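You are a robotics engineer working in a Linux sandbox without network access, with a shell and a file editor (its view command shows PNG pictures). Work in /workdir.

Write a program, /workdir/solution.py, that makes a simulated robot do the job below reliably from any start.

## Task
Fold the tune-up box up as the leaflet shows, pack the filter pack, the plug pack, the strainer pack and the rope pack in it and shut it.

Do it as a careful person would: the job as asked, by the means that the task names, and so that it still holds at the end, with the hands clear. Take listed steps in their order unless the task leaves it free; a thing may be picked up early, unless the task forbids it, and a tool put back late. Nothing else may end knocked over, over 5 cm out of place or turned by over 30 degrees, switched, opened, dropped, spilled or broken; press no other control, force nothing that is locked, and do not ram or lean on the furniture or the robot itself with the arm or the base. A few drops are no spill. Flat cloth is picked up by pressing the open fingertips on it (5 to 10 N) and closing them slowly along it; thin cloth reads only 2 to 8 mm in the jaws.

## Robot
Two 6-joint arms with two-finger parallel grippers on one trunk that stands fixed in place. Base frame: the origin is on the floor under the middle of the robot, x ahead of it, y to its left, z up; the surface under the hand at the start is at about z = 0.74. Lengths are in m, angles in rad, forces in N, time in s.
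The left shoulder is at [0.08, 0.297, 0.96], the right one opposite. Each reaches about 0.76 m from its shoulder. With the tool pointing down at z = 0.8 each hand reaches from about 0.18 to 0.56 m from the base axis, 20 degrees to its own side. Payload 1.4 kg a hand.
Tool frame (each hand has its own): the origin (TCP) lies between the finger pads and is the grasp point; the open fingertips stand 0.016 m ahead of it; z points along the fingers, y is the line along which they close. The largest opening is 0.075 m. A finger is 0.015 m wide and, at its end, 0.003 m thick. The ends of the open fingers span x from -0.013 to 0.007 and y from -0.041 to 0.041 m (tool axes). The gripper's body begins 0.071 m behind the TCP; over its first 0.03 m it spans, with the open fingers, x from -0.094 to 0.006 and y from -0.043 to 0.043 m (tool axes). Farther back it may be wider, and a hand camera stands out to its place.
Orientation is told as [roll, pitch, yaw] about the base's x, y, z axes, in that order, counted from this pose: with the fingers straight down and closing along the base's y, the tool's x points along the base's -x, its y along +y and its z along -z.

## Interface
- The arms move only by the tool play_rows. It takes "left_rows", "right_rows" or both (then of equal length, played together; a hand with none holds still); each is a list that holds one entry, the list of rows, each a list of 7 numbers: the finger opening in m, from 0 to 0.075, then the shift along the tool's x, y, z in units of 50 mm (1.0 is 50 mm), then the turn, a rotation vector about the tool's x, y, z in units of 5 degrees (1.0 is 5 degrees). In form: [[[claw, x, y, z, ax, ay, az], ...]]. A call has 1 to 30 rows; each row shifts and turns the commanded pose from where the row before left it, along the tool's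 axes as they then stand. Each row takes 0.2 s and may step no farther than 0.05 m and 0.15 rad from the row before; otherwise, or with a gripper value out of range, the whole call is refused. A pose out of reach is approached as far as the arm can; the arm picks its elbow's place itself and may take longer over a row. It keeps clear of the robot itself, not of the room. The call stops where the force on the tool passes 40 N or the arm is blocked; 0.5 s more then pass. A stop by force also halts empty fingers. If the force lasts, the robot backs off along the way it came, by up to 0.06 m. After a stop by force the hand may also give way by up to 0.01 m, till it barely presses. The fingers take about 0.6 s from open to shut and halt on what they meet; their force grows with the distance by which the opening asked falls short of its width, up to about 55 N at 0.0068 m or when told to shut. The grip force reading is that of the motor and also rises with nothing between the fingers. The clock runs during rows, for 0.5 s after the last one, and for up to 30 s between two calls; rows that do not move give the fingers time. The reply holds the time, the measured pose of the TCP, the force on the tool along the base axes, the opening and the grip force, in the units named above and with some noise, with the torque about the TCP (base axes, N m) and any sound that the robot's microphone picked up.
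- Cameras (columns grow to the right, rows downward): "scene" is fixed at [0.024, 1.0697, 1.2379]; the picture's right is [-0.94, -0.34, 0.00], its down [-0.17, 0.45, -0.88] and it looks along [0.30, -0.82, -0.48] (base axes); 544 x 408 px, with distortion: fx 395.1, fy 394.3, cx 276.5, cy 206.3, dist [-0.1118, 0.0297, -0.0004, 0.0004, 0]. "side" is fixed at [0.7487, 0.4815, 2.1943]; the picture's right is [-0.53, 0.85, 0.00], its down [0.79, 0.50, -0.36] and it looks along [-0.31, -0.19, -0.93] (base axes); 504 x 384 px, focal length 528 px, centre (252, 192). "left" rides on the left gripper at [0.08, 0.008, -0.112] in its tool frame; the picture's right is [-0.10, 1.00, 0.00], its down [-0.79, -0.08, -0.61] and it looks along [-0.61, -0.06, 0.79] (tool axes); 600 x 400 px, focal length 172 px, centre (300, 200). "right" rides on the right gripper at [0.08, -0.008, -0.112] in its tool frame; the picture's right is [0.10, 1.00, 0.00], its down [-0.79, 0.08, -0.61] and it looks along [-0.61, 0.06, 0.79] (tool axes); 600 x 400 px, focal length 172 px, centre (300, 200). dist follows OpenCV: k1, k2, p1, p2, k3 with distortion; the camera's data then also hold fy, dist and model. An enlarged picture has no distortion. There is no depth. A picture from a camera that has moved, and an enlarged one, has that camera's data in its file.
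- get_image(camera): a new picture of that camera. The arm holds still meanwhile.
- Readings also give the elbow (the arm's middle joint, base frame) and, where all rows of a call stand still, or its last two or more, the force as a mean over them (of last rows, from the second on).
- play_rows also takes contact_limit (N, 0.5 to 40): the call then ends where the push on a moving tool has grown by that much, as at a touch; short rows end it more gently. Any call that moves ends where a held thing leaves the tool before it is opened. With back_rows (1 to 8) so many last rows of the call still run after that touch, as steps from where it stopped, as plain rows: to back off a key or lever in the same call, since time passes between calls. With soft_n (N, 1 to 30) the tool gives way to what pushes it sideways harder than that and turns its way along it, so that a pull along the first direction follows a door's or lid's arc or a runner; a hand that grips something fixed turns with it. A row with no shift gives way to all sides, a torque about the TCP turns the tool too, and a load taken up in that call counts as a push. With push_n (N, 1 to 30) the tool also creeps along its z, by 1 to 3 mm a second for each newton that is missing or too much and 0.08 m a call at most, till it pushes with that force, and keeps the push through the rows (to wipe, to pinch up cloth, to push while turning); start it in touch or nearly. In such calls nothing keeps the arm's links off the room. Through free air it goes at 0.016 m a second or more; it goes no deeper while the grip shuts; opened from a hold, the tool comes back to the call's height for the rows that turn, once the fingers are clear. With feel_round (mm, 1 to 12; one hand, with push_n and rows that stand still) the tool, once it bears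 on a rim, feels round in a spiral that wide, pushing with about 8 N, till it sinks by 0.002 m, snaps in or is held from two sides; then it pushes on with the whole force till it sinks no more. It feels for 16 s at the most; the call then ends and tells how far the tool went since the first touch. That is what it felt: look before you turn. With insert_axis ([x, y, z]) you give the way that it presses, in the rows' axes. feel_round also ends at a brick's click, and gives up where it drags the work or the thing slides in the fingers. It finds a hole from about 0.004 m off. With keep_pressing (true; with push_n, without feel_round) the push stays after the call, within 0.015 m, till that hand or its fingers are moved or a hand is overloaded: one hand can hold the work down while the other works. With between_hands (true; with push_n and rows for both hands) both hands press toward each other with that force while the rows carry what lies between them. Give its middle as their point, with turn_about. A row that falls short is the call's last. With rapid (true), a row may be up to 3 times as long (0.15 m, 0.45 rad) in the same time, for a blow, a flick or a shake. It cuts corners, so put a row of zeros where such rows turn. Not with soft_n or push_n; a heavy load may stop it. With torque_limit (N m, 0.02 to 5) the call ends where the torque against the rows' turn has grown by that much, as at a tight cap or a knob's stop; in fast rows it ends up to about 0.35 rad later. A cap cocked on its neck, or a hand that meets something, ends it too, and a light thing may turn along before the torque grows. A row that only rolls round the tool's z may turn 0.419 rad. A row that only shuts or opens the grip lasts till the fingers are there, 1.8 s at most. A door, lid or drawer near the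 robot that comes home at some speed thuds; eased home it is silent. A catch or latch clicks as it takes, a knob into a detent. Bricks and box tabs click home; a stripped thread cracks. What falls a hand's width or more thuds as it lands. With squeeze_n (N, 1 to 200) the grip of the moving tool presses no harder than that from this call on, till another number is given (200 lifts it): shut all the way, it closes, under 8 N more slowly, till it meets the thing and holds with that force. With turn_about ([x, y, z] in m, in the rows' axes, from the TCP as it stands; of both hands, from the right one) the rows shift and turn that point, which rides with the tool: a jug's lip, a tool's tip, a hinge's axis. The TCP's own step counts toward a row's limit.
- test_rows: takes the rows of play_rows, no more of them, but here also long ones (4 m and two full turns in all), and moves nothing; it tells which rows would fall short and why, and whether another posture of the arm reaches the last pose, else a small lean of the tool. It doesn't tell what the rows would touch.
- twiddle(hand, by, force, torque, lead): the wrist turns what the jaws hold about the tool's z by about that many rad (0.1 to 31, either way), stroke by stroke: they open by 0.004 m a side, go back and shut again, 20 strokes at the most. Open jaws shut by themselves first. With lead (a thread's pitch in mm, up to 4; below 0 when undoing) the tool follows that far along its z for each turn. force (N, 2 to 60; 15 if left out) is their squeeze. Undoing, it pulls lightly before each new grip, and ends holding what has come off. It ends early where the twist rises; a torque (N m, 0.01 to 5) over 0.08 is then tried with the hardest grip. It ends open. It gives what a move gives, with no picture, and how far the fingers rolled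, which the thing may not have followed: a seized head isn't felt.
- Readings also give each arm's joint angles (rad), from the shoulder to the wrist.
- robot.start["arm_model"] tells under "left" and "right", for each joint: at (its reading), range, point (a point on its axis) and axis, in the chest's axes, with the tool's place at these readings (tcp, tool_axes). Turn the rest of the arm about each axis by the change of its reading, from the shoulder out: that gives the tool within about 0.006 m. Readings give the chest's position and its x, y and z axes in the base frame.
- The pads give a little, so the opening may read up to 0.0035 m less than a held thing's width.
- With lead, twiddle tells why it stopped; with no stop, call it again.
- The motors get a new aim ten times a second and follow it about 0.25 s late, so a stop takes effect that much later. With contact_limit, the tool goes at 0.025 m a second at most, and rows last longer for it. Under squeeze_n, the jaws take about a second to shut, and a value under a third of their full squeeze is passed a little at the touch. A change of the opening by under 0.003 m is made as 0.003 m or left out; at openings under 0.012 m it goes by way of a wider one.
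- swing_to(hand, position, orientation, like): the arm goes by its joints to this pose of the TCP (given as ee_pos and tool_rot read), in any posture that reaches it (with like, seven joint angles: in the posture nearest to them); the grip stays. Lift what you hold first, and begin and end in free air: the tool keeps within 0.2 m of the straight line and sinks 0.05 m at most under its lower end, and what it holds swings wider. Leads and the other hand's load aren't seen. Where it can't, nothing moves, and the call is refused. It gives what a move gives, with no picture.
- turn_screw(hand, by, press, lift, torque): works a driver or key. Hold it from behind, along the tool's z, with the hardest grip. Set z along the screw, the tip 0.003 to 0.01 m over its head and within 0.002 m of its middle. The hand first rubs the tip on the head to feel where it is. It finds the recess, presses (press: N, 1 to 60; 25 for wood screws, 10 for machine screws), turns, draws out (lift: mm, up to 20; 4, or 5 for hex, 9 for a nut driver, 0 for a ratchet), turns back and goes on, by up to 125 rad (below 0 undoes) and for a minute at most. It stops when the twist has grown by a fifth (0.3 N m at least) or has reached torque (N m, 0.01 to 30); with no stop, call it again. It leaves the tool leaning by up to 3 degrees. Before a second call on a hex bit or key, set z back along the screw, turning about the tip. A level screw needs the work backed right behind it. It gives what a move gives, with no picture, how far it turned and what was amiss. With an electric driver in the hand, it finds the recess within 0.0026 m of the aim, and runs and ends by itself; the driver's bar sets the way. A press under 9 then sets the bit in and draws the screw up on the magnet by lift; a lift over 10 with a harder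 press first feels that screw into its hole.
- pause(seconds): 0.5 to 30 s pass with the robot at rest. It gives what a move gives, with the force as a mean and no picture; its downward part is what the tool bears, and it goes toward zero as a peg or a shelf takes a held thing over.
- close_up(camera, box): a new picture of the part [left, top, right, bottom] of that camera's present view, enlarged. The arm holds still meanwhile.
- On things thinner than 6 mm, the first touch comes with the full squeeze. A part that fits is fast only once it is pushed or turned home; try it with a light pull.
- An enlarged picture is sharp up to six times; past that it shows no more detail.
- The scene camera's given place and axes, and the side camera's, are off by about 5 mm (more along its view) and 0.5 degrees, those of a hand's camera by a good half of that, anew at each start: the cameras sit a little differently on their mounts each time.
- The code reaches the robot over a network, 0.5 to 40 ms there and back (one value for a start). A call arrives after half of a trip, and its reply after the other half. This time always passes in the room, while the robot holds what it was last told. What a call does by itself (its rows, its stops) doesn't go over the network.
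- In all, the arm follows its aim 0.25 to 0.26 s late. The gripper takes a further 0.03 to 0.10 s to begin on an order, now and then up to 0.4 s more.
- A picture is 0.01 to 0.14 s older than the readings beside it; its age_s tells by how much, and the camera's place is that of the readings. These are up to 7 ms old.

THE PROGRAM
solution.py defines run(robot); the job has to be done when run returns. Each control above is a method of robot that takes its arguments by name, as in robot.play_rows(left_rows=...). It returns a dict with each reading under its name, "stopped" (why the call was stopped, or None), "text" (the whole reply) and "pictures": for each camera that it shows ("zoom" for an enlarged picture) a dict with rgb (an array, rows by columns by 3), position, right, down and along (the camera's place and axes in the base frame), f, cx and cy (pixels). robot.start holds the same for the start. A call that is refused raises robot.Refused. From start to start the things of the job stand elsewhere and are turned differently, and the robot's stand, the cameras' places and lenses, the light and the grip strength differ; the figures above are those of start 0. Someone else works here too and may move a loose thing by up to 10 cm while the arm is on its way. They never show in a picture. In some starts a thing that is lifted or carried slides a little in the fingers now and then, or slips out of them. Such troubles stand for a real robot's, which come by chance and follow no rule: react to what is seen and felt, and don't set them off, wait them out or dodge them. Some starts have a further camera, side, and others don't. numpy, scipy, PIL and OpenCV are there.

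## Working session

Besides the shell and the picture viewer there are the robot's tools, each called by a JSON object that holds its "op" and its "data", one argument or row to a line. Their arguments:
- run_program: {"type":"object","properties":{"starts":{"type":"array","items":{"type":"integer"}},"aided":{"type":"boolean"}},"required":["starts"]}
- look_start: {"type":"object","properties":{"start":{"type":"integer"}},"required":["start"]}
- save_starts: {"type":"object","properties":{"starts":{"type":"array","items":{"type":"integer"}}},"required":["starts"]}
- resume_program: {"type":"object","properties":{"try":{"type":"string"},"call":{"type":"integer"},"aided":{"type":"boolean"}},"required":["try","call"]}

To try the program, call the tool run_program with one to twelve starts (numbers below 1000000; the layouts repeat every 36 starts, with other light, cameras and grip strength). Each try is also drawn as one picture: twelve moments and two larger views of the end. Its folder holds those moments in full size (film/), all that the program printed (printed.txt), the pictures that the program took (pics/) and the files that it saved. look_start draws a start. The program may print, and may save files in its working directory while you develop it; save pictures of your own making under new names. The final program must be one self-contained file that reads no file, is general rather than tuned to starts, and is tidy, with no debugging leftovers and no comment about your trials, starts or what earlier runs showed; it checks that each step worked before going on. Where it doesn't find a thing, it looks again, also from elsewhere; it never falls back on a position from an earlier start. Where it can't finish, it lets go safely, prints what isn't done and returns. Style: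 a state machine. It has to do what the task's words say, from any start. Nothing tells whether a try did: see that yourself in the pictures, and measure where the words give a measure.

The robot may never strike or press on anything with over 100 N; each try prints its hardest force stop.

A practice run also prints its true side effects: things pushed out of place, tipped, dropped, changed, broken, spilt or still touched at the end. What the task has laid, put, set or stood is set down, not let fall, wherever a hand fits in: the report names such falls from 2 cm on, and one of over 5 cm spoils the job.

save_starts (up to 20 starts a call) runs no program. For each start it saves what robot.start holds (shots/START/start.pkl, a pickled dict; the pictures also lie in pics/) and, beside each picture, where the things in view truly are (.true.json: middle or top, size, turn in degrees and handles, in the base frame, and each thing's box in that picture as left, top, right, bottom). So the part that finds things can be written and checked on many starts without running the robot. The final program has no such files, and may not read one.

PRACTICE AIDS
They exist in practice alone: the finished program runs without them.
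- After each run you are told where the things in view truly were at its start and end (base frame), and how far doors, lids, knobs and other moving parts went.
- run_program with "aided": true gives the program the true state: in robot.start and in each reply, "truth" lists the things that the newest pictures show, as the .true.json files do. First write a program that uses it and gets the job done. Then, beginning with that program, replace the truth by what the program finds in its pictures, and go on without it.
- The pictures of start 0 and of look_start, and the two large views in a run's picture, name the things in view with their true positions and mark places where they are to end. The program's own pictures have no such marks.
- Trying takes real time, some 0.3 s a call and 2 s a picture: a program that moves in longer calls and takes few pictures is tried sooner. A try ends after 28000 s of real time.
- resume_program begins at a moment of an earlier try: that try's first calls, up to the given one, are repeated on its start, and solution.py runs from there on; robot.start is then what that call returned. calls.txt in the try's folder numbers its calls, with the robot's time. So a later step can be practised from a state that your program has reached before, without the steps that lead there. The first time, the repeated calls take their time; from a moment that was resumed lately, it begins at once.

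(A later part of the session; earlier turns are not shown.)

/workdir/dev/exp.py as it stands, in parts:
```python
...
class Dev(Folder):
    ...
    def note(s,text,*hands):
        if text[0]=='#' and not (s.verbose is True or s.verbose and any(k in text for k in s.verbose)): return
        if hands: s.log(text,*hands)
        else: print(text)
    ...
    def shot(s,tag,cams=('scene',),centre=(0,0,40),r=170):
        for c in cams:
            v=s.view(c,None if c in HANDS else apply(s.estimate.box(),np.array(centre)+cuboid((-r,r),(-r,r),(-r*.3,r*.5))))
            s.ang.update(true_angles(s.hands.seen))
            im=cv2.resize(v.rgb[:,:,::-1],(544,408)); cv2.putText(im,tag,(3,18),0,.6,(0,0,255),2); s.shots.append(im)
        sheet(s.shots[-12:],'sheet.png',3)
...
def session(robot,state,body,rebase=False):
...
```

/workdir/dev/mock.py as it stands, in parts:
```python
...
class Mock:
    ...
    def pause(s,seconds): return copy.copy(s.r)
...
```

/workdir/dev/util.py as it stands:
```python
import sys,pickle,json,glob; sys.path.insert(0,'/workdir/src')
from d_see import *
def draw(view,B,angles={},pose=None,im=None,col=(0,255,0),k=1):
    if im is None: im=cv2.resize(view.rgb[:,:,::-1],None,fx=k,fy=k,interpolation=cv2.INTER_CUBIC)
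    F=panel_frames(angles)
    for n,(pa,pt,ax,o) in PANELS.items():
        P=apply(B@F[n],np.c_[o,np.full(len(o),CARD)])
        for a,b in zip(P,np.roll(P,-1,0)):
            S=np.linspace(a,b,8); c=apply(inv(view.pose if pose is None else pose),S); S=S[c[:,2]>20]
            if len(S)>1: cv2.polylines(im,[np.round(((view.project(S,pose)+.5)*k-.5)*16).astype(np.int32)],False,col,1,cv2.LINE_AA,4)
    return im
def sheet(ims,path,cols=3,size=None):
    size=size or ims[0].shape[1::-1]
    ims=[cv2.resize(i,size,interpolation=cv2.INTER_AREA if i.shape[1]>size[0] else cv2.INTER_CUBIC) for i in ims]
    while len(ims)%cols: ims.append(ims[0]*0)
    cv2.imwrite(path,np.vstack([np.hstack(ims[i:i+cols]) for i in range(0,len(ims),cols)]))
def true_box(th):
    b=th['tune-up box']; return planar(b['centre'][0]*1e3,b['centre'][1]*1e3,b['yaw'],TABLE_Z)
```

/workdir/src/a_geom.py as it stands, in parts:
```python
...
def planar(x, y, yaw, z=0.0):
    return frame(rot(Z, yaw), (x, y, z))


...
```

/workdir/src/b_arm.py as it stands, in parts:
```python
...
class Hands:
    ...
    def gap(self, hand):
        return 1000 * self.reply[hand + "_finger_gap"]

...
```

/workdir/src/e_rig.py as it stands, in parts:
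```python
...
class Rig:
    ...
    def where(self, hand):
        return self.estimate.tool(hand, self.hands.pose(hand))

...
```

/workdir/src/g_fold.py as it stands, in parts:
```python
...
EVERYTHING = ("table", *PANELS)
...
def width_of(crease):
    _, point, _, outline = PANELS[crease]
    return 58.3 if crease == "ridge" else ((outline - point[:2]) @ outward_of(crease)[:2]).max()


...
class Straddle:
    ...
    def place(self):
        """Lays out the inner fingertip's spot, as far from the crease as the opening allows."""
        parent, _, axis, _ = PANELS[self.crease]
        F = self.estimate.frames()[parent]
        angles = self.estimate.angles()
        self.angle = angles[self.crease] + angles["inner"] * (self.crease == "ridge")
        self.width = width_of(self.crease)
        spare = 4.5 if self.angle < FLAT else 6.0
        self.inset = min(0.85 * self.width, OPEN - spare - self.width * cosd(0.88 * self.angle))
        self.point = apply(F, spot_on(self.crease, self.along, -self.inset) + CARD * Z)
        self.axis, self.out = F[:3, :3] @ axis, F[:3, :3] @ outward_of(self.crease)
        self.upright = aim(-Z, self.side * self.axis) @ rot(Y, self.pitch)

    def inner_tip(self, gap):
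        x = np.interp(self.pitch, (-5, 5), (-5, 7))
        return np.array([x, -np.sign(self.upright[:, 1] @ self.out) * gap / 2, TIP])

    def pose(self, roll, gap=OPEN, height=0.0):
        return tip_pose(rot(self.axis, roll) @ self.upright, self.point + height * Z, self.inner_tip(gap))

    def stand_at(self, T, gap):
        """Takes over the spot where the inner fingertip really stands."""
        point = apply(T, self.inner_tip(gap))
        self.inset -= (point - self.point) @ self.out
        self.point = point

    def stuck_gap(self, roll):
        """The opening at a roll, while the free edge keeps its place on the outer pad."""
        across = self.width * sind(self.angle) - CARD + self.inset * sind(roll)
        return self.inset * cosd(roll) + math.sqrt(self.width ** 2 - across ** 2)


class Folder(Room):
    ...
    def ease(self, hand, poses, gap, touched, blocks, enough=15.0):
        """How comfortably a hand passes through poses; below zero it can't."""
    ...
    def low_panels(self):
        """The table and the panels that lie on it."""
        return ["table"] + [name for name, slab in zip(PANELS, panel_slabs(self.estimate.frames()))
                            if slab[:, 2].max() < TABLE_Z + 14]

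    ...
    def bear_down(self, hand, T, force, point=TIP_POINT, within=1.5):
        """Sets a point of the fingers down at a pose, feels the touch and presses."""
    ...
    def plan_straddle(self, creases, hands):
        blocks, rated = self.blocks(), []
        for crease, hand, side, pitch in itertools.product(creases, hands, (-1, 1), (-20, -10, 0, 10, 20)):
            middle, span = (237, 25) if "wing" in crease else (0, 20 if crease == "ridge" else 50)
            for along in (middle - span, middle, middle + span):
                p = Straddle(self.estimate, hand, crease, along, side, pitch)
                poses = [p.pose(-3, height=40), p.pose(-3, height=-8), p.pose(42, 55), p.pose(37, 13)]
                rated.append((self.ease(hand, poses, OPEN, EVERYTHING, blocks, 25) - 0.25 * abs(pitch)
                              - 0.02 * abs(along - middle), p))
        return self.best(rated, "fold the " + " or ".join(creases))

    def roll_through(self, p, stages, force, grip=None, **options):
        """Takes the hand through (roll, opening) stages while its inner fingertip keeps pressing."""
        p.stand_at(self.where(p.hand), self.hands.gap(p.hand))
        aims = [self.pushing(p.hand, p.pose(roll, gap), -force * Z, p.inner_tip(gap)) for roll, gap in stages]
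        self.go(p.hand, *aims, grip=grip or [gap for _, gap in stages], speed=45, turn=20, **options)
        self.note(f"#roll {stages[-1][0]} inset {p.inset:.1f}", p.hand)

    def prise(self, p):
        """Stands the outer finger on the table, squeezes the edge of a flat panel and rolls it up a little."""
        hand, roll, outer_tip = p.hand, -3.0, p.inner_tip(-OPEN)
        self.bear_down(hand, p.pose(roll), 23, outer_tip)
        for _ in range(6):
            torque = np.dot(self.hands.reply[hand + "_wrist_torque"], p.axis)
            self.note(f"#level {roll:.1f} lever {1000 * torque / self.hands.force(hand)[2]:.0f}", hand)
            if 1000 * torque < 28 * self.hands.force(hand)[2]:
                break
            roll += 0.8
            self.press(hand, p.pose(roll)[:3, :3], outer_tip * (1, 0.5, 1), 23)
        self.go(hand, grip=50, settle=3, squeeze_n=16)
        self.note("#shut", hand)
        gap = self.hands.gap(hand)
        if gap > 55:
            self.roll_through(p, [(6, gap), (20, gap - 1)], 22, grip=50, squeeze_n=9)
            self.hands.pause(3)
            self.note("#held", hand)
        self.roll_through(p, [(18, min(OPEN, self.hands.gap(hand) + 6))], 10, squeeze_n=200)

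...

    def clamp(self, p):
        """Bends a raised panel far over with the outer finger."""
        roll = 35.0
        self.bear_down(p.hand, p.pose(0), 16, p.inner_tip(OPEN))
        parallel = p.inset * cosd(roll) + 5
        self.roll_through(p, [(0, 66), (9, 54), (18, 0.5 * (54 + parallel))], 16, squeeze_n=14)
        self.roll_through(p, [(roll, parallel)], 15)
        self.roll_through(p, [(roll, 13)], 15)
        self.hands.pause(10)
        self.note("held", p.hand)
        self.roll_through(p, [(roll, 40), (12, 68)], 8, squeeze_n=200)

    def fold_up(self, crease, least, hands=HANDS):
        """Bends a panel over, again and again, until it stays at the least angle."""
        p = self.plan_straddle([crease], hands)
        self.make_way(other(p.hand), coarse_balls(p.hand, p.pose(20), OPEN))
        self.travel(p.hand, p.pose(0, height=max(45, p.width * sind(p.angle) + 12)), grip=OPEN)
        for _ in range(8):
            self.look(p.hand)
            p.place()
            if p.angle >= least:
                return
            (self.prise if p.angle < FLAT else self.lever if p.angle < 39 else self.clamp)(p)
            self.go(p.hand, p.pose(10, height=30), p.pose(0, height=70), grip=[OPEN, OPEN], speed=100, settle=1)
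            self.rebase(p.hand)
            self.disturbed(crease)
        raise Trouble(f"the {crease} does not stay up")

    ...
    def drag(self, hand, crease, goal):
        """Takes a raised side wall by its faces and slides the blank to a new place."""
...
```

{"op": "resume_program", "data": {
  "try": "049_start21",
  "call": 957,
  "aided": true
}}

```text
start 21: the program ran to its end; ended at 1910 s after 93 calls; force stops 0; side effects: none; picture: runs/050_start21/film.png
truly, at the start (base frame, m): tune-up box middle [0.462, 0.039, 0.741], turned -1.0 degrees; filter pack middle [0.372, -0.276, 0.753], turned 173.0 degrees; tune-up box inside top [0.462, 0.041, 0.743], turned -1.0 degrees; plug pack middle [0.489, -0.223, 0.752], turned 16.0 degrees; strainer pack middle [0.621, -0.353, 0.754], turned 8.0 degrees; rope pack middle [0.631, -0.236, 0.752], turned -141.0 degrees; tune-up box left side middle [0.339, 0.042, 0.741], turned to 0.0 degrees (shut 90.0, open 0.0); tune-up box left front ear middle [0.337, -0.071, 0.741], turned to -0.0 degrees (shut 90.0, open 0.0); tune-up box left back ear middle [0.341, 0.154, 0.741], turned to 0.0 degrees (shut 90.0, open 0.0); tune-up box front wall middle [0.46, -0.074, 0.741], turned to -0.0 degrees (shut 90.0, open 0.0); tune-up box back wall middle [0.464, 0.153, 0.741], turned to -0.0 degrees (shut 90.0, open 0.0); tune-up box wall top middle [0.459, -0.104, 0.741], turned to -0.0 degrees (shut 90.0, open 0.0); tune-up box left lid wing middle [0.354, 0.266, 0.741], turned to 0.0 degrees (shut 90.0, open 0.0); tune-up box inner wall middle [0.459, -0.133, 0.741], turned to -0.0 degrees (shut 90.0, open 0.0); tune-up box lid middle [0.466, 0.261, 0.741], turned to 0.0 degrees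 (shut 90.0, open 0.0); tune-up box right side middle [0.585, 0.037, 0.741], turned to 0.0 degrees (shut 90.0, open 0.0)
truly, at the end (base frame, m): tune-up box middle [0.368, 0.004, 0.742], turned -2.0 degrees; filter pack middle [0.372, -0.276, 0.753], turned 173.0 degrees; tune-up box inside top [0.368, 0.006, 0.743], turned -2.0 degrees; plug pack middle [0.489, -0.223, 0.752], turned 16.0 degrees; strainer pack middle [0.621, -0.353, 0.754], turned 8.0 degrees; rope pack middle [0.631, -0.236, 0.752], turned -141.0 degrees; tune-up box inner wall middle [0.362, -0.168, 0.742], turned to -0.2 degrees (shut 90.0, open 0.0); tune-up box wall top middle [0.363, -0.139, 0.742], turned to 0.5 degrees (shut 90.0, open 0.0); tune-up box front wall middle [0.364, -0.109, 0.742], turned to -0.0 degrees (shut 90.0, open 0.0); tune-up box left front ear middle [0.291, -0.082, 0.773], turned to 79.9 degrees (shut 90.0, open 0.0); tune-up box right front ear middle [0.438, -0.083, 0.773], turned to 88.0 degrees (shut 90.0, open 0.0); tune-up box left lid wing middle [0.285, 0.232, 0.762], turned to 92.7 degrees (shut 90.0, open 0.0); tune-up box lid flap middle [0.379, 0.307, 0.764], turned to 89.2 degrees (shut 90.0, open 0.0); tune-up box lid middle [0.376, 0.225, 0.741], turned to 0.0 degrees (shut 90.0, open 0.0); tune-up box left side middle [0.266, 0.008, 0.768], turned to 77.9 degrees (shut 90.0, open 0.0); tune-up box left back ear middle [0.298, 0.092, 0.774], turned to 86.6 degrees (shut 90.0, open 0.0)
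truly, parts that move: tune-up box left side turns from 90 (shut) to 0 (open) degrees: 0 at the start, 0 to 77.9 on the way, 77.9 at the end; tune-up box left front ear turns from 90 (shut) to 0 (open) degrees: -0 at the start, -0 to 80.5 on the way, 79.9 at the end; tune-up box left back ear turns from 90 (shut) to 0 (open) degrees: 0 at the start, 0 to 87.3 on the way, 86.6 at the end; tune-up box front wall turns from 90 (shut) to 0 (open) degrees: -0 at the start, -0.1 to -0 on the way, -0 at the end; tune-up box back wall turns from 90 (shut) to 0 (open) degrees: -0 at the start, -0 to -0 on the way, -0 at the end; tune-up box wall top turns from 90 (shut) to 0 (open) degrees: -0 at the start, -0 to 14.5 on the way, 0.5 at the end; tune-up box left lid wing turns from 90 (shut) to 0 (open) degrees: 0 at the start, 0 to 92.7 on the way, 92.7 at the end; tune-up box inner wall turns from 90 (shut) to 0 (open) degrees: -0 at the start, -0.2 to 14 on the way, -0.2 at the end
 box=374,17,-1 | r -12,-164,12 F=0,-2,19 g=62.3/6N
1781s #held  box=374,17,-1 | r -12,-164,12 F=1,-0,20 g=62.3/6N
1782s #roll 18 inset 5.7 R=0 I=-0 box=374,17,-1 | r -10,-169,13 F=0,-1,12 g=68.3/0N
1784s after  box=374,17,-2
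  look r 0.91 d= [0.5 2.8 0.1] err [ 0.6 -6.4  0.5]
1796s #shut  box=373,15,-2 | r -13,-165,-2 F=2,-4,25 g=67.5/13N
1798s #roll 20 inset 8.8 R=14 I=14 box=373,15,-2 | r -14,-164,12 F=1,-0,23 g=63.7/9N
1802s #held  box=373,15,-2 | r -14,-164,12 F=2,-0,23 g=63.7/9N
1804s #roll 18 inset 6.4 R=0 I=-0 box=373,15,-2 | r -11,-168,13 F=1,0,14 g=69.3/0N
1805s after  box=373,15,-2
  look r 0.91 d= [ 1.   2.5 -0.2] err [ 0.9 -7.   0.4]
1817s #shut  box=372,11,-2 | r -13,-166,-1 F=2,-3,23 g=66.1/14N
1819s #roll 20 inset 7.0 R=14 I=14 box=372,11,-2 | r -13,-164,12 F=2,-0,23 g=64.4/8N
1823s #held  box=372,11,-2 | r -13,-164,12 F=1,-1,22 g=64.4/7N
1824s #roll 18 inset 6.2 R=1 I=-0 box=372,12,-2 | r -12,-171,14 F=2,1,12 g=70.3/0N
1826s after  box=372,13,-2
  look r 0.92 d= [ 1.3  2.7 -0.2] err [ 0.9 -7.7  0.3]
1838s #shut  box=371,8,-2 | r -13,-166,-1 F=1,-3,26 g=66.5/15N
1840s #roll 20 inset 6.6 R=14 I=14 box=371,8,-2 | r -14,-165,11 F=2,1,25 g=64.8/7N
1844s #held  box=371,8,-2 | r -14,-165,11 F=3,1,24 g=64.8/8N
1846s #roll 18 inset 5.4 R=1 I=-0 box=371,11,-2 | r -11,-171,13 F=2,2,18 g=69.6/0N
1847s after  box=371,11,-2
  look r 0.92 d= [ 1.4  1.9 -0.3] err [ 0.9 -7.6  0.1]
1859s #shut  box=370,9,-2 | r -11,-162,-1 F=2,-2,21 g=67.5/14N
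1861s #roll 20 inset 11.0 R=14 I=14 box=370,9,-2 | r -12,-162,13 F=3,-1,18 g=61.9/7N
1864s #held  box=370,9,-2 | r -12,-163,12 F=1,-1,18 g=61.9/7N
1865s #roll 18 inset 6.3 R=0 I=-0 box=370,9,-2 | r -11,-167,14 F=3,1,12 g=67.5/0N
1867s after  box=370,10,-2
  look r 0.93 d= [ 1.1  1.2 -0.1] err [ 0.7 -7.7  0.1]
1880s #shut  box=370,8,-2 | r -12,-164,-2 F=1,-2,27 g=67.2/12N
1883s #roll 20 inset 8.9 R=14 I=14 box=370,8,-2 | r -13,-164,11 F=2,-0,23 g=63.0/9N
1886s #held  box=370,8,-2 | r -13,-164,11 F=2,1,23 g=63.0/8N
1888s #roll 18 inset 5.7 R=0 I=-0 box=370,8,-2 | r -11,-168,13 F=2,2,16 g=68.6/0N
1889s after  box=369,8,-2
  look r 0.92 d= [ 0.5  2.2 -0. ] err [ 1.4 -7.9  0. ]
1901s #shut  box=369,5,-2 | r -11,-167,-2 F=1,-3,26 g=64.0/15N
1903s #roll 20 inset 4.8 R=14 I=13 box=369,5,-2 | r -12,-165,11 F=2,-0,24 g=62.3/9N
1907s #held  box=369,5,-2 | r -12,-165,11 F=1,-1,24 g=62.3/9N
1908s #roll 18 inset 4.1 R=0 I=-0 box=369,4,-2 | r -10,-169,13 F=1,1,17 g=67.5/0N
1910s after  box=368,4,-2
TROUBLE the ridge does not stay up
```

```bash
cd /workdir; grep -h -A2 -E "rolled" runs/03[3-9]*/printed.txt runs/040*/printed.txt | grep -v '^--' | cut -c1-120 | head -40; head -12 runs/050_start21/printed.txt | cut -c1-150; grep -h -E "nS=([0-9]|1[0-9]|2[0-9]) " runs/01[0-9]*/printed.txt | cut -c1-90 | head -20
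```

```text
684s #rolled T=90 nS=81 nW=10 fS=78 box=382,29,0 | l -94,238,15 F=-3,0,2 g=49.7/0N
690s after T=90 nS=81 nW=10 fS=78 box=383,29,0
695s #pressed T=90 nS=81 nW=10 fS=78 box=383,29,0 | l -106,238,4 F=-4,-3,20 g=74.5/0N
996s #rolled T=90 nS=81 nW=93 fS=77 fW=34 box=388,32,-1 | l 92,264,5 F=-8,-4,31 g=65.1/12N
1002s after T=90 nS=81 nW=93 fS=77 fW=14 box=388,32,-1
1006s #pressed T=90 nS=81 nW=93 fS=77 fW=14 box=388,32,-1 | l 103,263,-1 F=1,-4,23 g=74.9/0N
best fold the ridge: 11.2
  look r 0.90 d= [1.5 1.1 0.6] err [ 0.5 -4.7 -0.2]
1755s #shut T=89 nS=78 nFE=80 nW=93 fS=78 fFE=88 box=375,17,-1 | r -10,-164,-0 F=2,-4,25 g=69.3/15N
1757s #roll 20 inset 10.3 R=14 I=14 box=375,17,-1 | r -11,-163,13 F=1,-1,22 g=66.5/8N
1761s #held  box=375,17,-1 | r -11,-162,13 F=2,1,22 g=66.1/7N
1762s #roll 18 inset 8.8 R=1 I=-0 box=375,20,-1 | r -10,-170,15 F=2,0,13 g=71.4/0N
1764s after nBE=87 box=374,20,-1
  look r 0.92 d= [ 0.9  0.9 -1.1] err [ 1.2 -6.6 -0.5]
1775s #shut  box=374,17,-1 | r -10,-163,-1 F=1,-4,25 g=67.5/15N
1777s #roll 20 inset 10.0 R=14 I=13 box=374,17,-1 | r -12,-164,12 F=0,-2,19 g=62.3/6N
1781s #held  box=374,17,-1 | r -12,-164,12 F=1,-0,20 g=62.3/6N
1782s #roll 18 inset 5.7 R=0 I=-0 box=374,17,-1 | r -10,-169,13 F=0,-1,12 g=68.3/0N
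arc10 t=47.1 nS=1 box=[462, 40, 741],-1,0 | r tip=[-145.7  -52.9    7.6] F=[ 0.3  1.  -1.1
arc20 t=48.4 nS=1 box=[462, 40, 741],-1,0 | r tip=[-141.5  -50.1   16.4] F=[-0.8  1.1 -0.2
arc35 t=50.0 nS=1 box=[462, 40, 741],-1,0 | r tip=[-136.2  -50.7   26.3] F=[ 0.8  0.1 -1.7
b t=55.4 nS=1 box=[462, 40, 741],-1,0 | r tip=[-150.4  -54.2    1.6] F=[-7.3 -1.2  6.6] g=
arc5 t=56.5 nS=1 box=[462, 40, 741],-1,0 | r tip=[-149.9  -53.7    2.3] F=[-4.6 -1.7  1.2]
arc10 t=57.8 nS=2 box=[463, 40, 741],-1,0 | r tip=[-149.3  -53.7    3.7] F=[-3.4  0.6 -1.4
arc20 t=59.2 nS=7 box=[463, 40, 741],-1,0 | r tip=[-148.2  -53.9    8.8] F=[-2.6  0.9 -3.1
roll5 t=62.4 nS=7 box=[462, 40, 741],-1,0 | r tip=[-123.1  -48.2    2.9] F=[-4.  -3.7 14.1
nS=7 12.1 [0.0, -0.48, -0.12] [-1.8  5.3 12.8]
roll8 t=55.9 nS=9 box=[460, 39, 741],-1,0 | r tip=[-124.7  -49.1    2.8] F=[-5.5 -1.3  9.3
roll8 t=69.6 nS=8 box=[461, 39, 741],-1,0 | r tip=[-127.1  -50.4    0.6] F=[-6.4  0.  18.8
roll6 8.0 -0.32 t=56.2 nS=7 box=[461, 39, 741],-1,0 | r tip=[-122.4  -48.     2. ] F=[-4.2
roll9 7.2 -0.43 t=56.9 nS=10 box=[461, 39, 741],-1,0 | r tip=[-122.8  -48.4    3.1] F=[-5.
roll6 14.2 -0.6 t=74.5 nS=8 box=[457, 39, 741],-2,0 | r tip=[-119.4  -48.5    0.3] F=[-4.9
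roll9 14.9 -0.61 t=75.7 nS=12 box=[457, 39, 741],-2,0 | r tip=[-120.6  -49.4    1.6] F=[-4
roll12 8.5 -0.48 t=76.9 nS=16 box=[457, 39, 741],-2,0 | r tip=[-123.6  -50.3    3.5] F=[-0
shut t=92.3 nS=2 box=[455, 39, 742],-2,0 | r tip=[-121.6  -47.5   -2. ] F=[-7.1  1.6 24.5]
roll6 20.9 -0.52 t=93.8 nS=8 box=[457, 39, 742],-2,0 | r tip=[-123.6  -49.1    0.5] F=[-4.
roll9 21.6 -0.51 t=94.5 nS=11 box=[457, 39, 741],-2,0 | r tip=[-124.2  -49.6    1.6] F=[-4
roll12 21.1 -0.49 t=95.2 nS=14 box=[457, 39, 741],-2,0 | r tip=[-124.7  -50.3    2.9] F=[-
```

```bash
cd /workdir; cp runs/050_start21/a.pkl dev/a50.pkl; tail -1 runs/050_start21/calls.txt; python3 - <<'E'
s=open('src/g_fold.py').read()
a=s.index('        gap = self.hands.gap(hand)\n        if gap > 55:'); b=s.index('    def clamp(self')
s=s[:a]+'''        if self.hands.gap(hand) > 55:
            self.roll_up(p, ((7, 20), (32, p.top_roll)), 22)

    def lever(self, p):
        """Takes a low panel by its edge."""
        self.bear_down(p.hand, p.pose(0), 18, p.inner_tip(OPEN))
        self.roll_through(p, [(0, p.stuck_gap(0))], 18, grip=34, settle=3, squeeze_n=9)
        self.roll_up(p, ((10, 20), (30, 40)), 17)

    def roll_up(self, p, legs, force):
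        """Rolls a panel up by its edge, which sticks to the outer finger."""
        for rolls in legs:
            p.stand_at(self.where(p.hand), self.hands.gap(p.hand))
            self.roll_through(p, [(roll, p.stuck_gap(roll) - 1.5) for roll in rolls], force, grip=34, squeeze_n=9)
        self.hands.pause(5)
        self.note("held", p.hand)
        self.roll_through(p, [(legs[-1][-1] - 5, min(OPEN, self.hands.gap(p.hand) + 12)), (14, OPEN)], 8, squeeze_n=200)

'''+s[b:]
s=s.replace("        self.width = width_of(self.crease)\n","        self.width, self.top_roll = width_of(self.crease), 53.0 if self.crease == \"ridge\" else 42.0\n")
s=s.replace("p.pose(42, 55), p.pose(37, 13)]","p.pose(p.top_roll + 3, 62), p.pose(37, 13)]")
s=s.replace('''                rated.append((self.ease(hand, poses, OPEN, EVERYTHING, blocks, 25)''','''                rated.append((self.ease(hand, poses, OPEN, [crease, *self.low_panels()], blocks, 25)''') if 0 else s
s=s.replace("self.go(p.hand, p.pose(10, height=30), p.pose(0, height=70), grip=[OPEN, OPEN], speed=100, settle=1)","self.go(p.hand, p.pose(5, height=30), p.pose(0, height=70), grip=OPEN, speed=100, settle=1, squeeze_n=200)")
open('src/g_fold.py','w').write(s)
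E
cat > solution.py <<'E'
import sys; sys.path.insert(0,'/workdir/dev')
from exp import *
def run(robot): session(robot,'dev/a50.pkl',go)
def go(R,E,H):
    R.verbose=('roll','shut','held')
    R.drag('right','near side',planar(400,45,0,TABLE_Z))
    R.fold_up('ridge',14,['right']); R.shot('ridge')
E
python3 dev/mock.py | grep -v '#' | tail -12
```

```text
1050 1909.7 s play_rows
best take hold of the blank: 15.0
3s gripped  | r -102,-40,26 F=0,0,0 g=3.0/0N
4s dragged  | r -72,2,26 F=0,0,0 g=3.0/0N
7s after 
best fold the ridge: -99.0
TROUBLE no room to fold the ridge
calls 7
```

```bash
cd /workdir; ls; wc -l src/*.py dev/*.py solution.py; cat solution.py
```

```text
dev
pics
runs
shots
solution.py
src
start0
view
   106 src/a_geom.py
   232 src/b_arm.py
    89 src/c_box.py
   251 src/d_see.py
    82 src/e_rig.py
   142 src/f_plan.py
   392 src/g_fold.py
    29 dev/calfit.py
    18 dev/calfit2.py
    27 dev/calfit3.py
    31 dev/clear_fit.py
    20 dev/clear_fit2.py
    16 dev/clear_fit3.py
   120 dev/exp.py
    28 dev/feas.py
    55 dev/fit0.py
   299 dev/g_fold_v2.py
    17 dev/geo.py
    10 dev/kin_test.py
    36 dev/mock.py
    11 dev/mont.py
   206 dev/old_g_fold.py
    14 dev/rect.py
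    13 dev/rect2.py
     8 dev/show.py
    19 dev/stiff.py
    10 dev/summ.py
    12 dev/t1.py
    18 dev/util.py
     7 solution.py
  2318 total
import sys; sys.path.insert(0,'/workdir/dev')
from exp import *
def run(robot): session(robot,'dev/a50.pkl',go)
def go(R,E,H):
    R.verbose=('roll','shut','held')
    R.drag('right','near side',planar(400,45,0,TABLE_Z))
    R.fold_up('ridge',14,['right']); R.shot('ridge')
```

```bash
cd /workdir; cat src/a_geom.py src/b_arm.py src/c_box.py
```

```text
import itertools
import math

import cv2
import numpy as np
from scipy import ndimage
from scipy.spatial import distance
from scipy.spatial.transform import Rotation

# Lengths are in mm and angles in degrees everywhere; the robot's units appear only in Robot calls.

X, Y, Z = np.eye(3)
TOOL_DOWN = np.diag([-1.0, 1.0, -1.0])
HANDS = ("left", "right")
TIP = 16.0                      # the fingertips lie this far ahead of the TCP
OPEN = 75.0


class Trouble(Exception):
    """A step did not work."""


def unit(v):
    v = np.asarray(v, float)
    return v / np.linalg.norm(v)


def wrap(angle, period=360.0):
    return (angle + period / 2) % period - period / 2


def sind(a):
    return math.sin(math.radians(a))


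def cosd(a):
    return math.cos(math.radians(a))


def heading(v):
    return math.degrees(math.atan2(v[1], v[0]))


def rot(axis, angle):
    x, y, z = unit(axis)
    k = np.array([[0, -z, y], [z, 0, -x], [-y, x, 0]])
    return np.eye(3) + sind(angle) * k + (1 - cosd(angle)) * k @ k


def rotvec(R):
    return np.degrees(Rotation.from_matrix(R).as_rotvec())


def from_rotvec(v):
    return Rotation.from_rotvec(np.radians(v)).as_matrix()


def frame(R=None, p=(0, 0, 0)):
    T = np.eye(4)
    if R is not None:
        T[:3, :3] = R
    T[:3, 3] = p
    return T


def shift(*p):
    return frame(None, p[0] if len(p) == 1 else p)


def inv(T):
    return frame(T[:3, :3].T, -T[:3, :3].T @ T[:3, 3])


def apply(T, points):
    return np.asarray(points, float) @ T[:3, :3].T + T[:3, 3]


def turn_about(point, axis, angle):
    R = rot(axis, angle)
    return frame(R, point - R @ np.asarray(point, float))


def planar(x, y, yaw, z=0.0):
    return frame(rot(Z, yaw), (x, y, z))


def blend(A, B, s):
    turn = from_rotvec(s * rotvec(A[:3, :3].T @ B[:3, :3]))
    return frame(A[:3, :3] @ turn, (1 - s) * A[:3, 3] + s * B[:3, 3])


def apart(A, B):
    """Distance and angle between two poses."""
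    return np.linalg.norm(A[:3, 3] - B[:3, 3]), np.linalg.norm(rotvec(A[:3, :3].T @ B[:3, :3]))


def aim(along, camera_side):
    """Tool orientation with the fingers pointing along one direction and the camera toward another."""
    z = unit(along)
    x = unit(np.asarray(camera_side, float) - z * np.dot(z, camera_side))
    return np.column_stack([x, np.cross(z, x), z])


def tip_pose(R, point, tip=(0, 0, TIP)):
    """The TCP pose that puts a given point of the fingers on a point."""
    return frame(R, np.asarray(point, float) - R @ np.asarray(tip, float))
from a_geom import *


# ---------------------------------------------------------------- arms

JOINT_LOW = np.array([-148.0, -88.0, 2.0, -88.0, 2.0, -118.0])
JOINT_HIGH = np.array([173.0, 118.0, 175.0, 88.0, 178.0, 118.0])
SHOULDER_Z = 960.0
UPPER_ARM, FOREARM, FOREARM_SLOPE = 264.0, math.hypot(245, 60), math.atan2(60, 245)
WRIST_IN_TOOL = np.array([-44.0, 0.0, -166.3])
JOINT_STIFFNESS = np.array([4.0, 7.0, 5.5, 0.3, 0.3, 0.17])     # N m per degree


def side_of(hand):
    return 1.0 if hand == "left" else -1.0


def arm_base(hand):
    return np.array([60.0, 300.0 * side_of(hand), SHOULDER_Z])


def posture(hand, T):
    """Joint angles for a TCP pose, the margin to the nearest joint limit, and points along the arm."""
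    s = side_of(hand)
    wrist = apply(T, WRIST_IN_TOOL)
    d = wrist - arm_base(hand)
    yaw = heading(d)
    plane = rot(Z, yaw)
    R = plane.T @ T[:3, :3]
    pitch = math.atan2(-R[0, 2], -R[2, 2])
    roll = math.degrees(math.asin(max(-1.0, min(1.0, R[1, 2]))))
    rest = (rot(Y, math.degrees(pitch)) @ rot(X, roll)).T @ R @ TOOL_DOWN
    spin = heading(rest[:, 0])
    r = math.hypot(d[0], d[1]) - 20 + 74 * math.sin(pitch)
    h = d[2] + 74 * math.cos(pitch)
    span = math.hypot(r, h)
    spare = UPPER_ARM + FOREARM - span
    span = min(max(span, 30.0), UPPER_ARM + FOREARM - 1e-6)
    upper = math.atan2(h, r) + math.acos((UPPER_ARM ** 2 + span ** 2 - FOREARM ** 2) / (2 * UPPER_ARM * span))
    er, eh = UPPER_ARM * math.cos(upper), UPPER_ARM * math.sin(upper)
    fore = math.degrees(FOREARM_SLOPE - math.atan2(h - eh, r - er))
    q2 = 90 - math.degrees(upper)
    q = np.array([-s * yaw, q2, 90 + fore - q2, 90 + math.degrees(pitch) - fore, 90 + s * roll, s * spin])
    margin = min(np.min(q - JOINT_LOW), np.min(JOINT_HIGH - q), spare)
    points = [arm_base(hand) + plane @ (20 + a, 0, b) for a, b in ((0, 0), (er, eh), (r, h))] + [wrist]
    return q, margin, np.array(points)


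def true_pose(hand, q, errors=np.zeros(27)):
    """The TCP pose for joint readings, given the arm's errors: 6 joint offsets, then 7 link shifts."""
    s = side_of(hand)
    q = q + errors[:6]
    links = ((rot(Z, -s * q[0]), arm_base(hand)), (rot(Y, q[1]), (20, 0, 0)), (rot(Y, q[2] - 90), (0, 0, 264)),
             (rot(Y, q[3] - 90), (245, 0, 60)), (rot(X, s * (q[4] - 90)), (0, 0, -74)),
             (rot(Z, s * q[5]), (0, 0, 0)), (TOOL_DOWN, (-44, 0, -166.3)))
    T = np.eye(4)
    for (R, p), off in zip(links, errors[6:].reshape(7, 3)):
        T = T @ frame(R, p + off)
    return T


def joint_give(hand, q, point):
    """How far each joint gives way per newton along x, y and z at a point of the tool."""
    here = apply(true_pose(hand, q), point)
    levers = np.array([apply(true_pose(hand, q + 0.01 * e), point) - here for e in np.eye(6)]) / math.radians(10)
    return levers / JOINT_STIFFNESS[:, None]


def camera_mount(hand):
    s = side_of(hand)
    axes = np.array([[-0.0978 * s, -0.7866, -0.6096], [0.9952, -0.0773 * s, -0.0599 * s], [0, -0.6126, 0.7904]])
    return frame(Rotation.from_matrix(axes).as_matrix(), (79.8, 7.8 * s, -112.0))


def cuboid(xs, ys, zs):
    return np.array([(x, y, z) for x in xs for y in ys for z in zs], float)


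def rod(a, b, radius):
    along = unit(np.subtract(b, a))
    across = unit(np.cross(along, X if abs(along[0]) < 0.8 else Y))
    ring = np.array([rot(along, k * 45) @ across for k in range(8)]) * radius * 1.05
    return np.vstack([a + ring, b + ring])


def gripper_parts(hand, gap):
    """Convex pieces of the gripper in the tool frame."""
    levels = ((TIP, -5, 3), (-14, -35, 7.5), (-42, -64, 19), (-52, -100, 23), (-65, -100, 23))
    parts = []
    for s in (-1, 1):
        rings = [cuboid((x, 7), (s * gap / 2, s * (gap / 2 + t)), (z,)) for z, x, t in levels]
        parts += [np.vstack(pair) for pair in zip(rings, rings[1:])]
    y = 8 * side_of(hand)
    return parts + [cuboid((-97, 7), (-43, 43), (-90, -65)), rod((-44, 0, -90), (-44, 0, -200), 29),
                    cuboid((68, 98), (y - 12, y + 12), (-135, -105)), rod((-20, 0, -122), (75, y, -124), 6)]


def arm_parts(hand, T):
    """Convex pieces of the arm in the base frame."""
    shoulder, elbow, forearm_end, wrist = posture(hand, T)[2]
    outward = unit(np.cross(T[:3, 2], np.cross(Z, wrist - shoulder)))
    return [rod(shoulder, elbow, 42), rod(elbow, forearm_end, 45), rod(forearm_end, wrist, 40),
            rod(wrist, wrist + 72 * outward, 32), rod(forearm_end, wrist + 55 * outward, 32)]


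def build_finger_balls():
    """Balls (x, distance from the pad, z, radius) that fill one finger."""
    balls = []
    for depth in (1.5, 6, 11, 17, 24, 31, 39, 48, 58, 70):
        radius = np.interp(depth, (0, 30, 58, 68), (3, 7.5, 19, 23)) / 2
        back = np.interp(depth, (0, 58, 68), (-5, -64, -100)) + radius
        count = math.ceil((7 - radius - back) / max(5, 1.3 * radius)) + 1
        balls += [(x, radius, TIP - depth, radius) for x in np.linspace(back, 7 - radius, count)]
    return np.array(balls)


FINGER_BALLS = build_finger_balls()
PALM_BALLS = np.array([(x, y, -78, 14) for x in (-84, -64, -44, -24, -6) for y in (-30, -10, 10, 30)]
                      + [(-44, 0, -z, 30) for z in (105, 125, 145, 166)]
                      + [(83, 0, -120, 24), (50, 0, -123, 12), (25, 0, -123, 12), (0, 0, -122, 12)], float)


def finger_balls(T, gap):
    x, y, z, radius = FINGER_BALLS.T
    centres = np.vstack([np.c_[x, s * (gap / 2 + y), z] for s in (-1, 1)])
    return np.c_[apply(T, centres), np.tile(radius, 2)]


def arm_balls(T, joints):
    """Balls (centre, radius) round the gripper's body and the arm, in the base frame."""
    shoulder, elbow, forearm_end, wrist = joints
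    outward = unit(np.cross(T[:3, 2], np.cross(Z, wrist - shoulder)))
    arm = [(*forearm_end, 52), (*(wrist + 65 * outward), 38), (*((forearm_end + wrist) / 2 + 58 * outward), 34)]
    arm += [(*(forearm_end + s * (elbow - forearm_end)), 36) for s in (0.2, 0.4, 0.6, 0.8)]
    return np.vstack([np.c_[apply(T, PALM_BALLS[:, :3]), PALM_BALLS[:, 3]], arm])


class Hands:
    """Moves the two tools through absolute poses and keeps track of what they were told."""

    def __init__(self, robot):
        self.robot = robot
        self.reply = robot.start
        self.told = {h: self.pose(h) for h in HANDS}
        self.grip = {h: OPEN for h in HANDS}

    def pose(self, hand):
        R = Rotation.from_euler("xyz", self.reply[hand + "_tool_rot"]).as_matrix() @ TOOL_DOWN
        return frame(R, 1000 * np.array(self.reply[hand + "_ee_pos"]))

    def force(self, hand):
        return np.array(self.reply[hand + "_contact_force"], float)

    def gap(self, hand):
        return 1000 * self.reply[hand + "_finger_gap"]

    def swing(self, hand, T):
        """Goes by the joints; returns whether the robot found a way."""
        q = np.radians(posture(hand, T)[0])
        try:
            self.reply = self.robot.swing_to(
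                hand=hand, position=(T[:3, 3] / 1000).tolist(), like=np.insert(q, 2, 0.0).tolist(),
                orientation=Rotation.from_matrix(T[:3, :3] @ TOOL_DOWN).as_euler("xyz").tolist())
        except self.robot.Refused:
            return False
        self.told[hand] = self.pose(hand) if self.reply["stopped"] else T.copy()
        return not self.reply["stopped"]

    def move(self, paths, speed=150.0, turn=35.0, grips=None, settle=0, **options):
        """Follows the waypoints {hand: [pose, ...]}, with one opening for all of them or one for each.

        Two hands pass their waypoints together. Returns why the robot stopped early, or None.
        """
        step, twist = min(0.2 * speed, 45.0), min(0.2 * turn, 8.0)
        count = max(1, *(len(p) for p in paths.values()))
        stops, openings = {}, {}
        for h, path in paths.items():
            stops[h] = [self.told[h], *path]
            stops[h] += stops[h][-1:] * (count - len(path))
            wanted = (grips or {}).get(h, self.grip[h])
            openings[h] = [self.grip[h], *wanted] if np.ndim(wanted) else [wanted] * (count + 1)
        marks = []
        for i in range(count):
            legs = [apart(*s[i:i + 2]) for s in stops.values()]
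            n = max(1, math.ceil(max(max(d / step, a / twist) for d, a in legs) - 1e-6))
            marks += [(i, (k + 1) / n) for k in range(n)]
        marks += marks[-1:] * settle
        for first in range(0, len(marks), 30):
            tracks, rows = {}, {}
            for h in paths:
                part = marks[first:first + 30]
                tracks[h] = [self.told[h]] + [blend(*stops[h][i:i + 2], s) for i, s in part]
                widths = [np.clip(np.interp(s, (0, 1), openings[h][i:i + 2]), 0, OPEN) for i, s in part]
                rows[h + "_rows"] = [[self._row(*leg) for leg in zip(widths, tracks[h], tracks[h][1:])]]
                self.grip[h] = float(widths[-1])
            self.reply = self.robot.play_rows(**rows, **options)
            stopped = self.reply["stopped"]
            for h, track in tracks.items():
                self.told[h] = self._told_after(h, track, stopped)
            if stopped:
                return stopped
        return None

    @staticmethod
    def _row(width, A, B):
        step = inv(A) @ B
        return [float(width) / 1000] + (step[:3, 3] / 50).tolist() + (rotvec(step[:3, :3]) / 5).tolist()

    def _told_after(self, hand, track, stopped):
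        if not stopped:
            return track[-1]
        here = self.pose(hand)
        if "row's line" not in stopped:
            return here
        fine = [blend(a, b, s) for a, b in zip(track, track[1:]) for s in np.linspace(0, 1, 21)]
        return min(fine, key=lambda T: np.dot(apart(T, here), (1.0, 0.5)))

    def go(self, hand, *poses, grip=None, **options):
        return self.move({hand: list(poses)}, grips=None if grip is None else {hand: grip}, **options)

    def set_grip(self, hand, width, **options):
        return self.go(hand, grip=width, settle=1, **options)

    def pause(self, seconds):
        self.reply = self.robot.pause(seconds=seconds)

    def picture(self, camera, box=None):
        if box is None:
            self.seen = self.robot.get_image(camera=camera)
        else:
            self.seen = self.robot.close_up(camera=camera, box=[int(round(b)) for b in box])
        return self.seen["pictures"][camera if box is None else "zoom"]
from b_arm import *


# ---------------------------------------------------------------- the box

CARD = 3.0
TABLE_Z = 740.0


def mirrored(outline):
    return [(-u, v) for u, v in outline[::-1]]


def symmetric(half):
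    return half + mirrored(half)


def build_panels():
    """Panel name -> (parent, point on its crease, crease axis, outline), in the flat blank.

    The origin lies on the table under the middle of the floor; the lid is toward +v.
    """
    ear = [(100, 83.5), (148, 83.5), (148, 124), (138, 143.2), (100, 143.2)]
    wing = [(92.5, 146.3), (100, 148), (110, 154.3), (120, 164), (129, 179), (137.2, 195.3), (137.2, 278.7),
            (92.5, 295.6)]
    panels = {
        "floor": (None, (0, 0), X, symmetric([(96.5, -86.6), (96.5, 86.6)])),
        "front": ("floor", (0, -86.6), -X, symmetric([(98, -140), (98, -86.6)])),
        "ridge": ("front", (0, -139.7), -X, symmetric([(94.3, -146.4), (94.5, -140)])),
        "inner": ("ridge", (0, -146.4), -X, symmetric([(36, -198), (38, -201), (68, -201), (70, -198),
                                                       (91, -198), (94.3, -146.4)])),
        "back": ("floor", (0, 86.6), X, symmetric([(96.5, 86.6), (96.5, 140)])),
        "lid": ("back", (0, 139.7), X, symmetric([(92.5, 140), (92.5, 302.7)])),
        "flap": ("lid", (0, 302.3), X, symmetric([(87, 302.7), (76, 347.5)])),
    }
    for name, s in (("near", -1), ("far", 1)):
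        def place(outline, s=s):
            return outline if s > 0 else mirrored(outline)
        panels[name + " side"] = ("floor", (s * 96.5, 0), -s * Y,
                                  place([(96.5, -83.5), (149.7, -83.5), (149.7, 83.5), (96.5, 83.5)]))
        panels[name + " front ear"] = (name + " side", (0, -83.2), -X, place([(u, -v) for u, v in ear[::-1]]))
        panels[name + " back ear"] = (name + " side", (0, 83.2), X, place(ear))
        panels[name + " wing"] = ("lid", (s * 92.5, 0), -s * Y, place(wing))
    return {name: (parent, np.array([*point, CARD / 2]), axis, np.array(outline, float))
            for name, (parent, point, axis, outline) in panels.items()}


PANELS = build_panels()
CREASES = [name for name in PANELS if name != "floor"]


def panel_frames(angles):
    """Where each panel of the flat blank goes under the given crease angles."""
    frames = {"floor": np.eye(4)}
    for name in CREASES:
        parent, point, axis, _ = PANELS[name]
        frames[name] = frames[parent] @ turn_about(point, axis, angles.get(name, 0.0))
    return frames


class View:
    """A picture with its camera; the pose's columns are right, down and along."""

    def __init__(self, name, picture):
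        self.name = name
        self.rgb = np.asarray(picture["rgb"])
        R = Rotation.from_matrix(np.column_stack([picture[k] for k in ("right", "down", "along")])).as_matrix()
        self.given = self.pose = frame(R, 1000 * np.asarray(picture["position"], float))
        self.f = np.array([picture["f"], picture.get("fy", picture["f"])], float)
        self.centre = np.array([picture["cx"], picture["cy"]], float) - 0.5
        self.size = self.rgb.shape[1::-1]
        if picture.get("dist") is not None:
            K = np.array([[self.f[0], 0, self.centre[0]], [0, self.f[1], self.centre[1]], [0, 0, 1]])
            self.rgb = cv2.undistort(self.rgb, K, np.asarray(picture["dist"], float))

    def project(self, points, pose=None):
        c = apply(inv(self.pose if pose is None else pose), points)
        return self.centre + self.f * c[..., :2] / np.maximum(c[..., 2:], 1.0)

    def rays(self, pixels):
        xy = (np.asarray(pixels, float) - self.centre) / self.f
        return np.concatenate([xy, np.ones_like(xy[..., :1])], -1) @ self.pose[:3, :3].T

    def on_level(self, pixels, z):
        d = self.rays(pixels)
        return self.pose[:3, 3] + d * ((z - self.pose[2, 3]) / d[..., 2:])

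    def holds(self, pixels, border=0.0):
        return np.all((pixels >= border) & (pixels <= np.array(self.size) - 1 - border), axis=-1)
```

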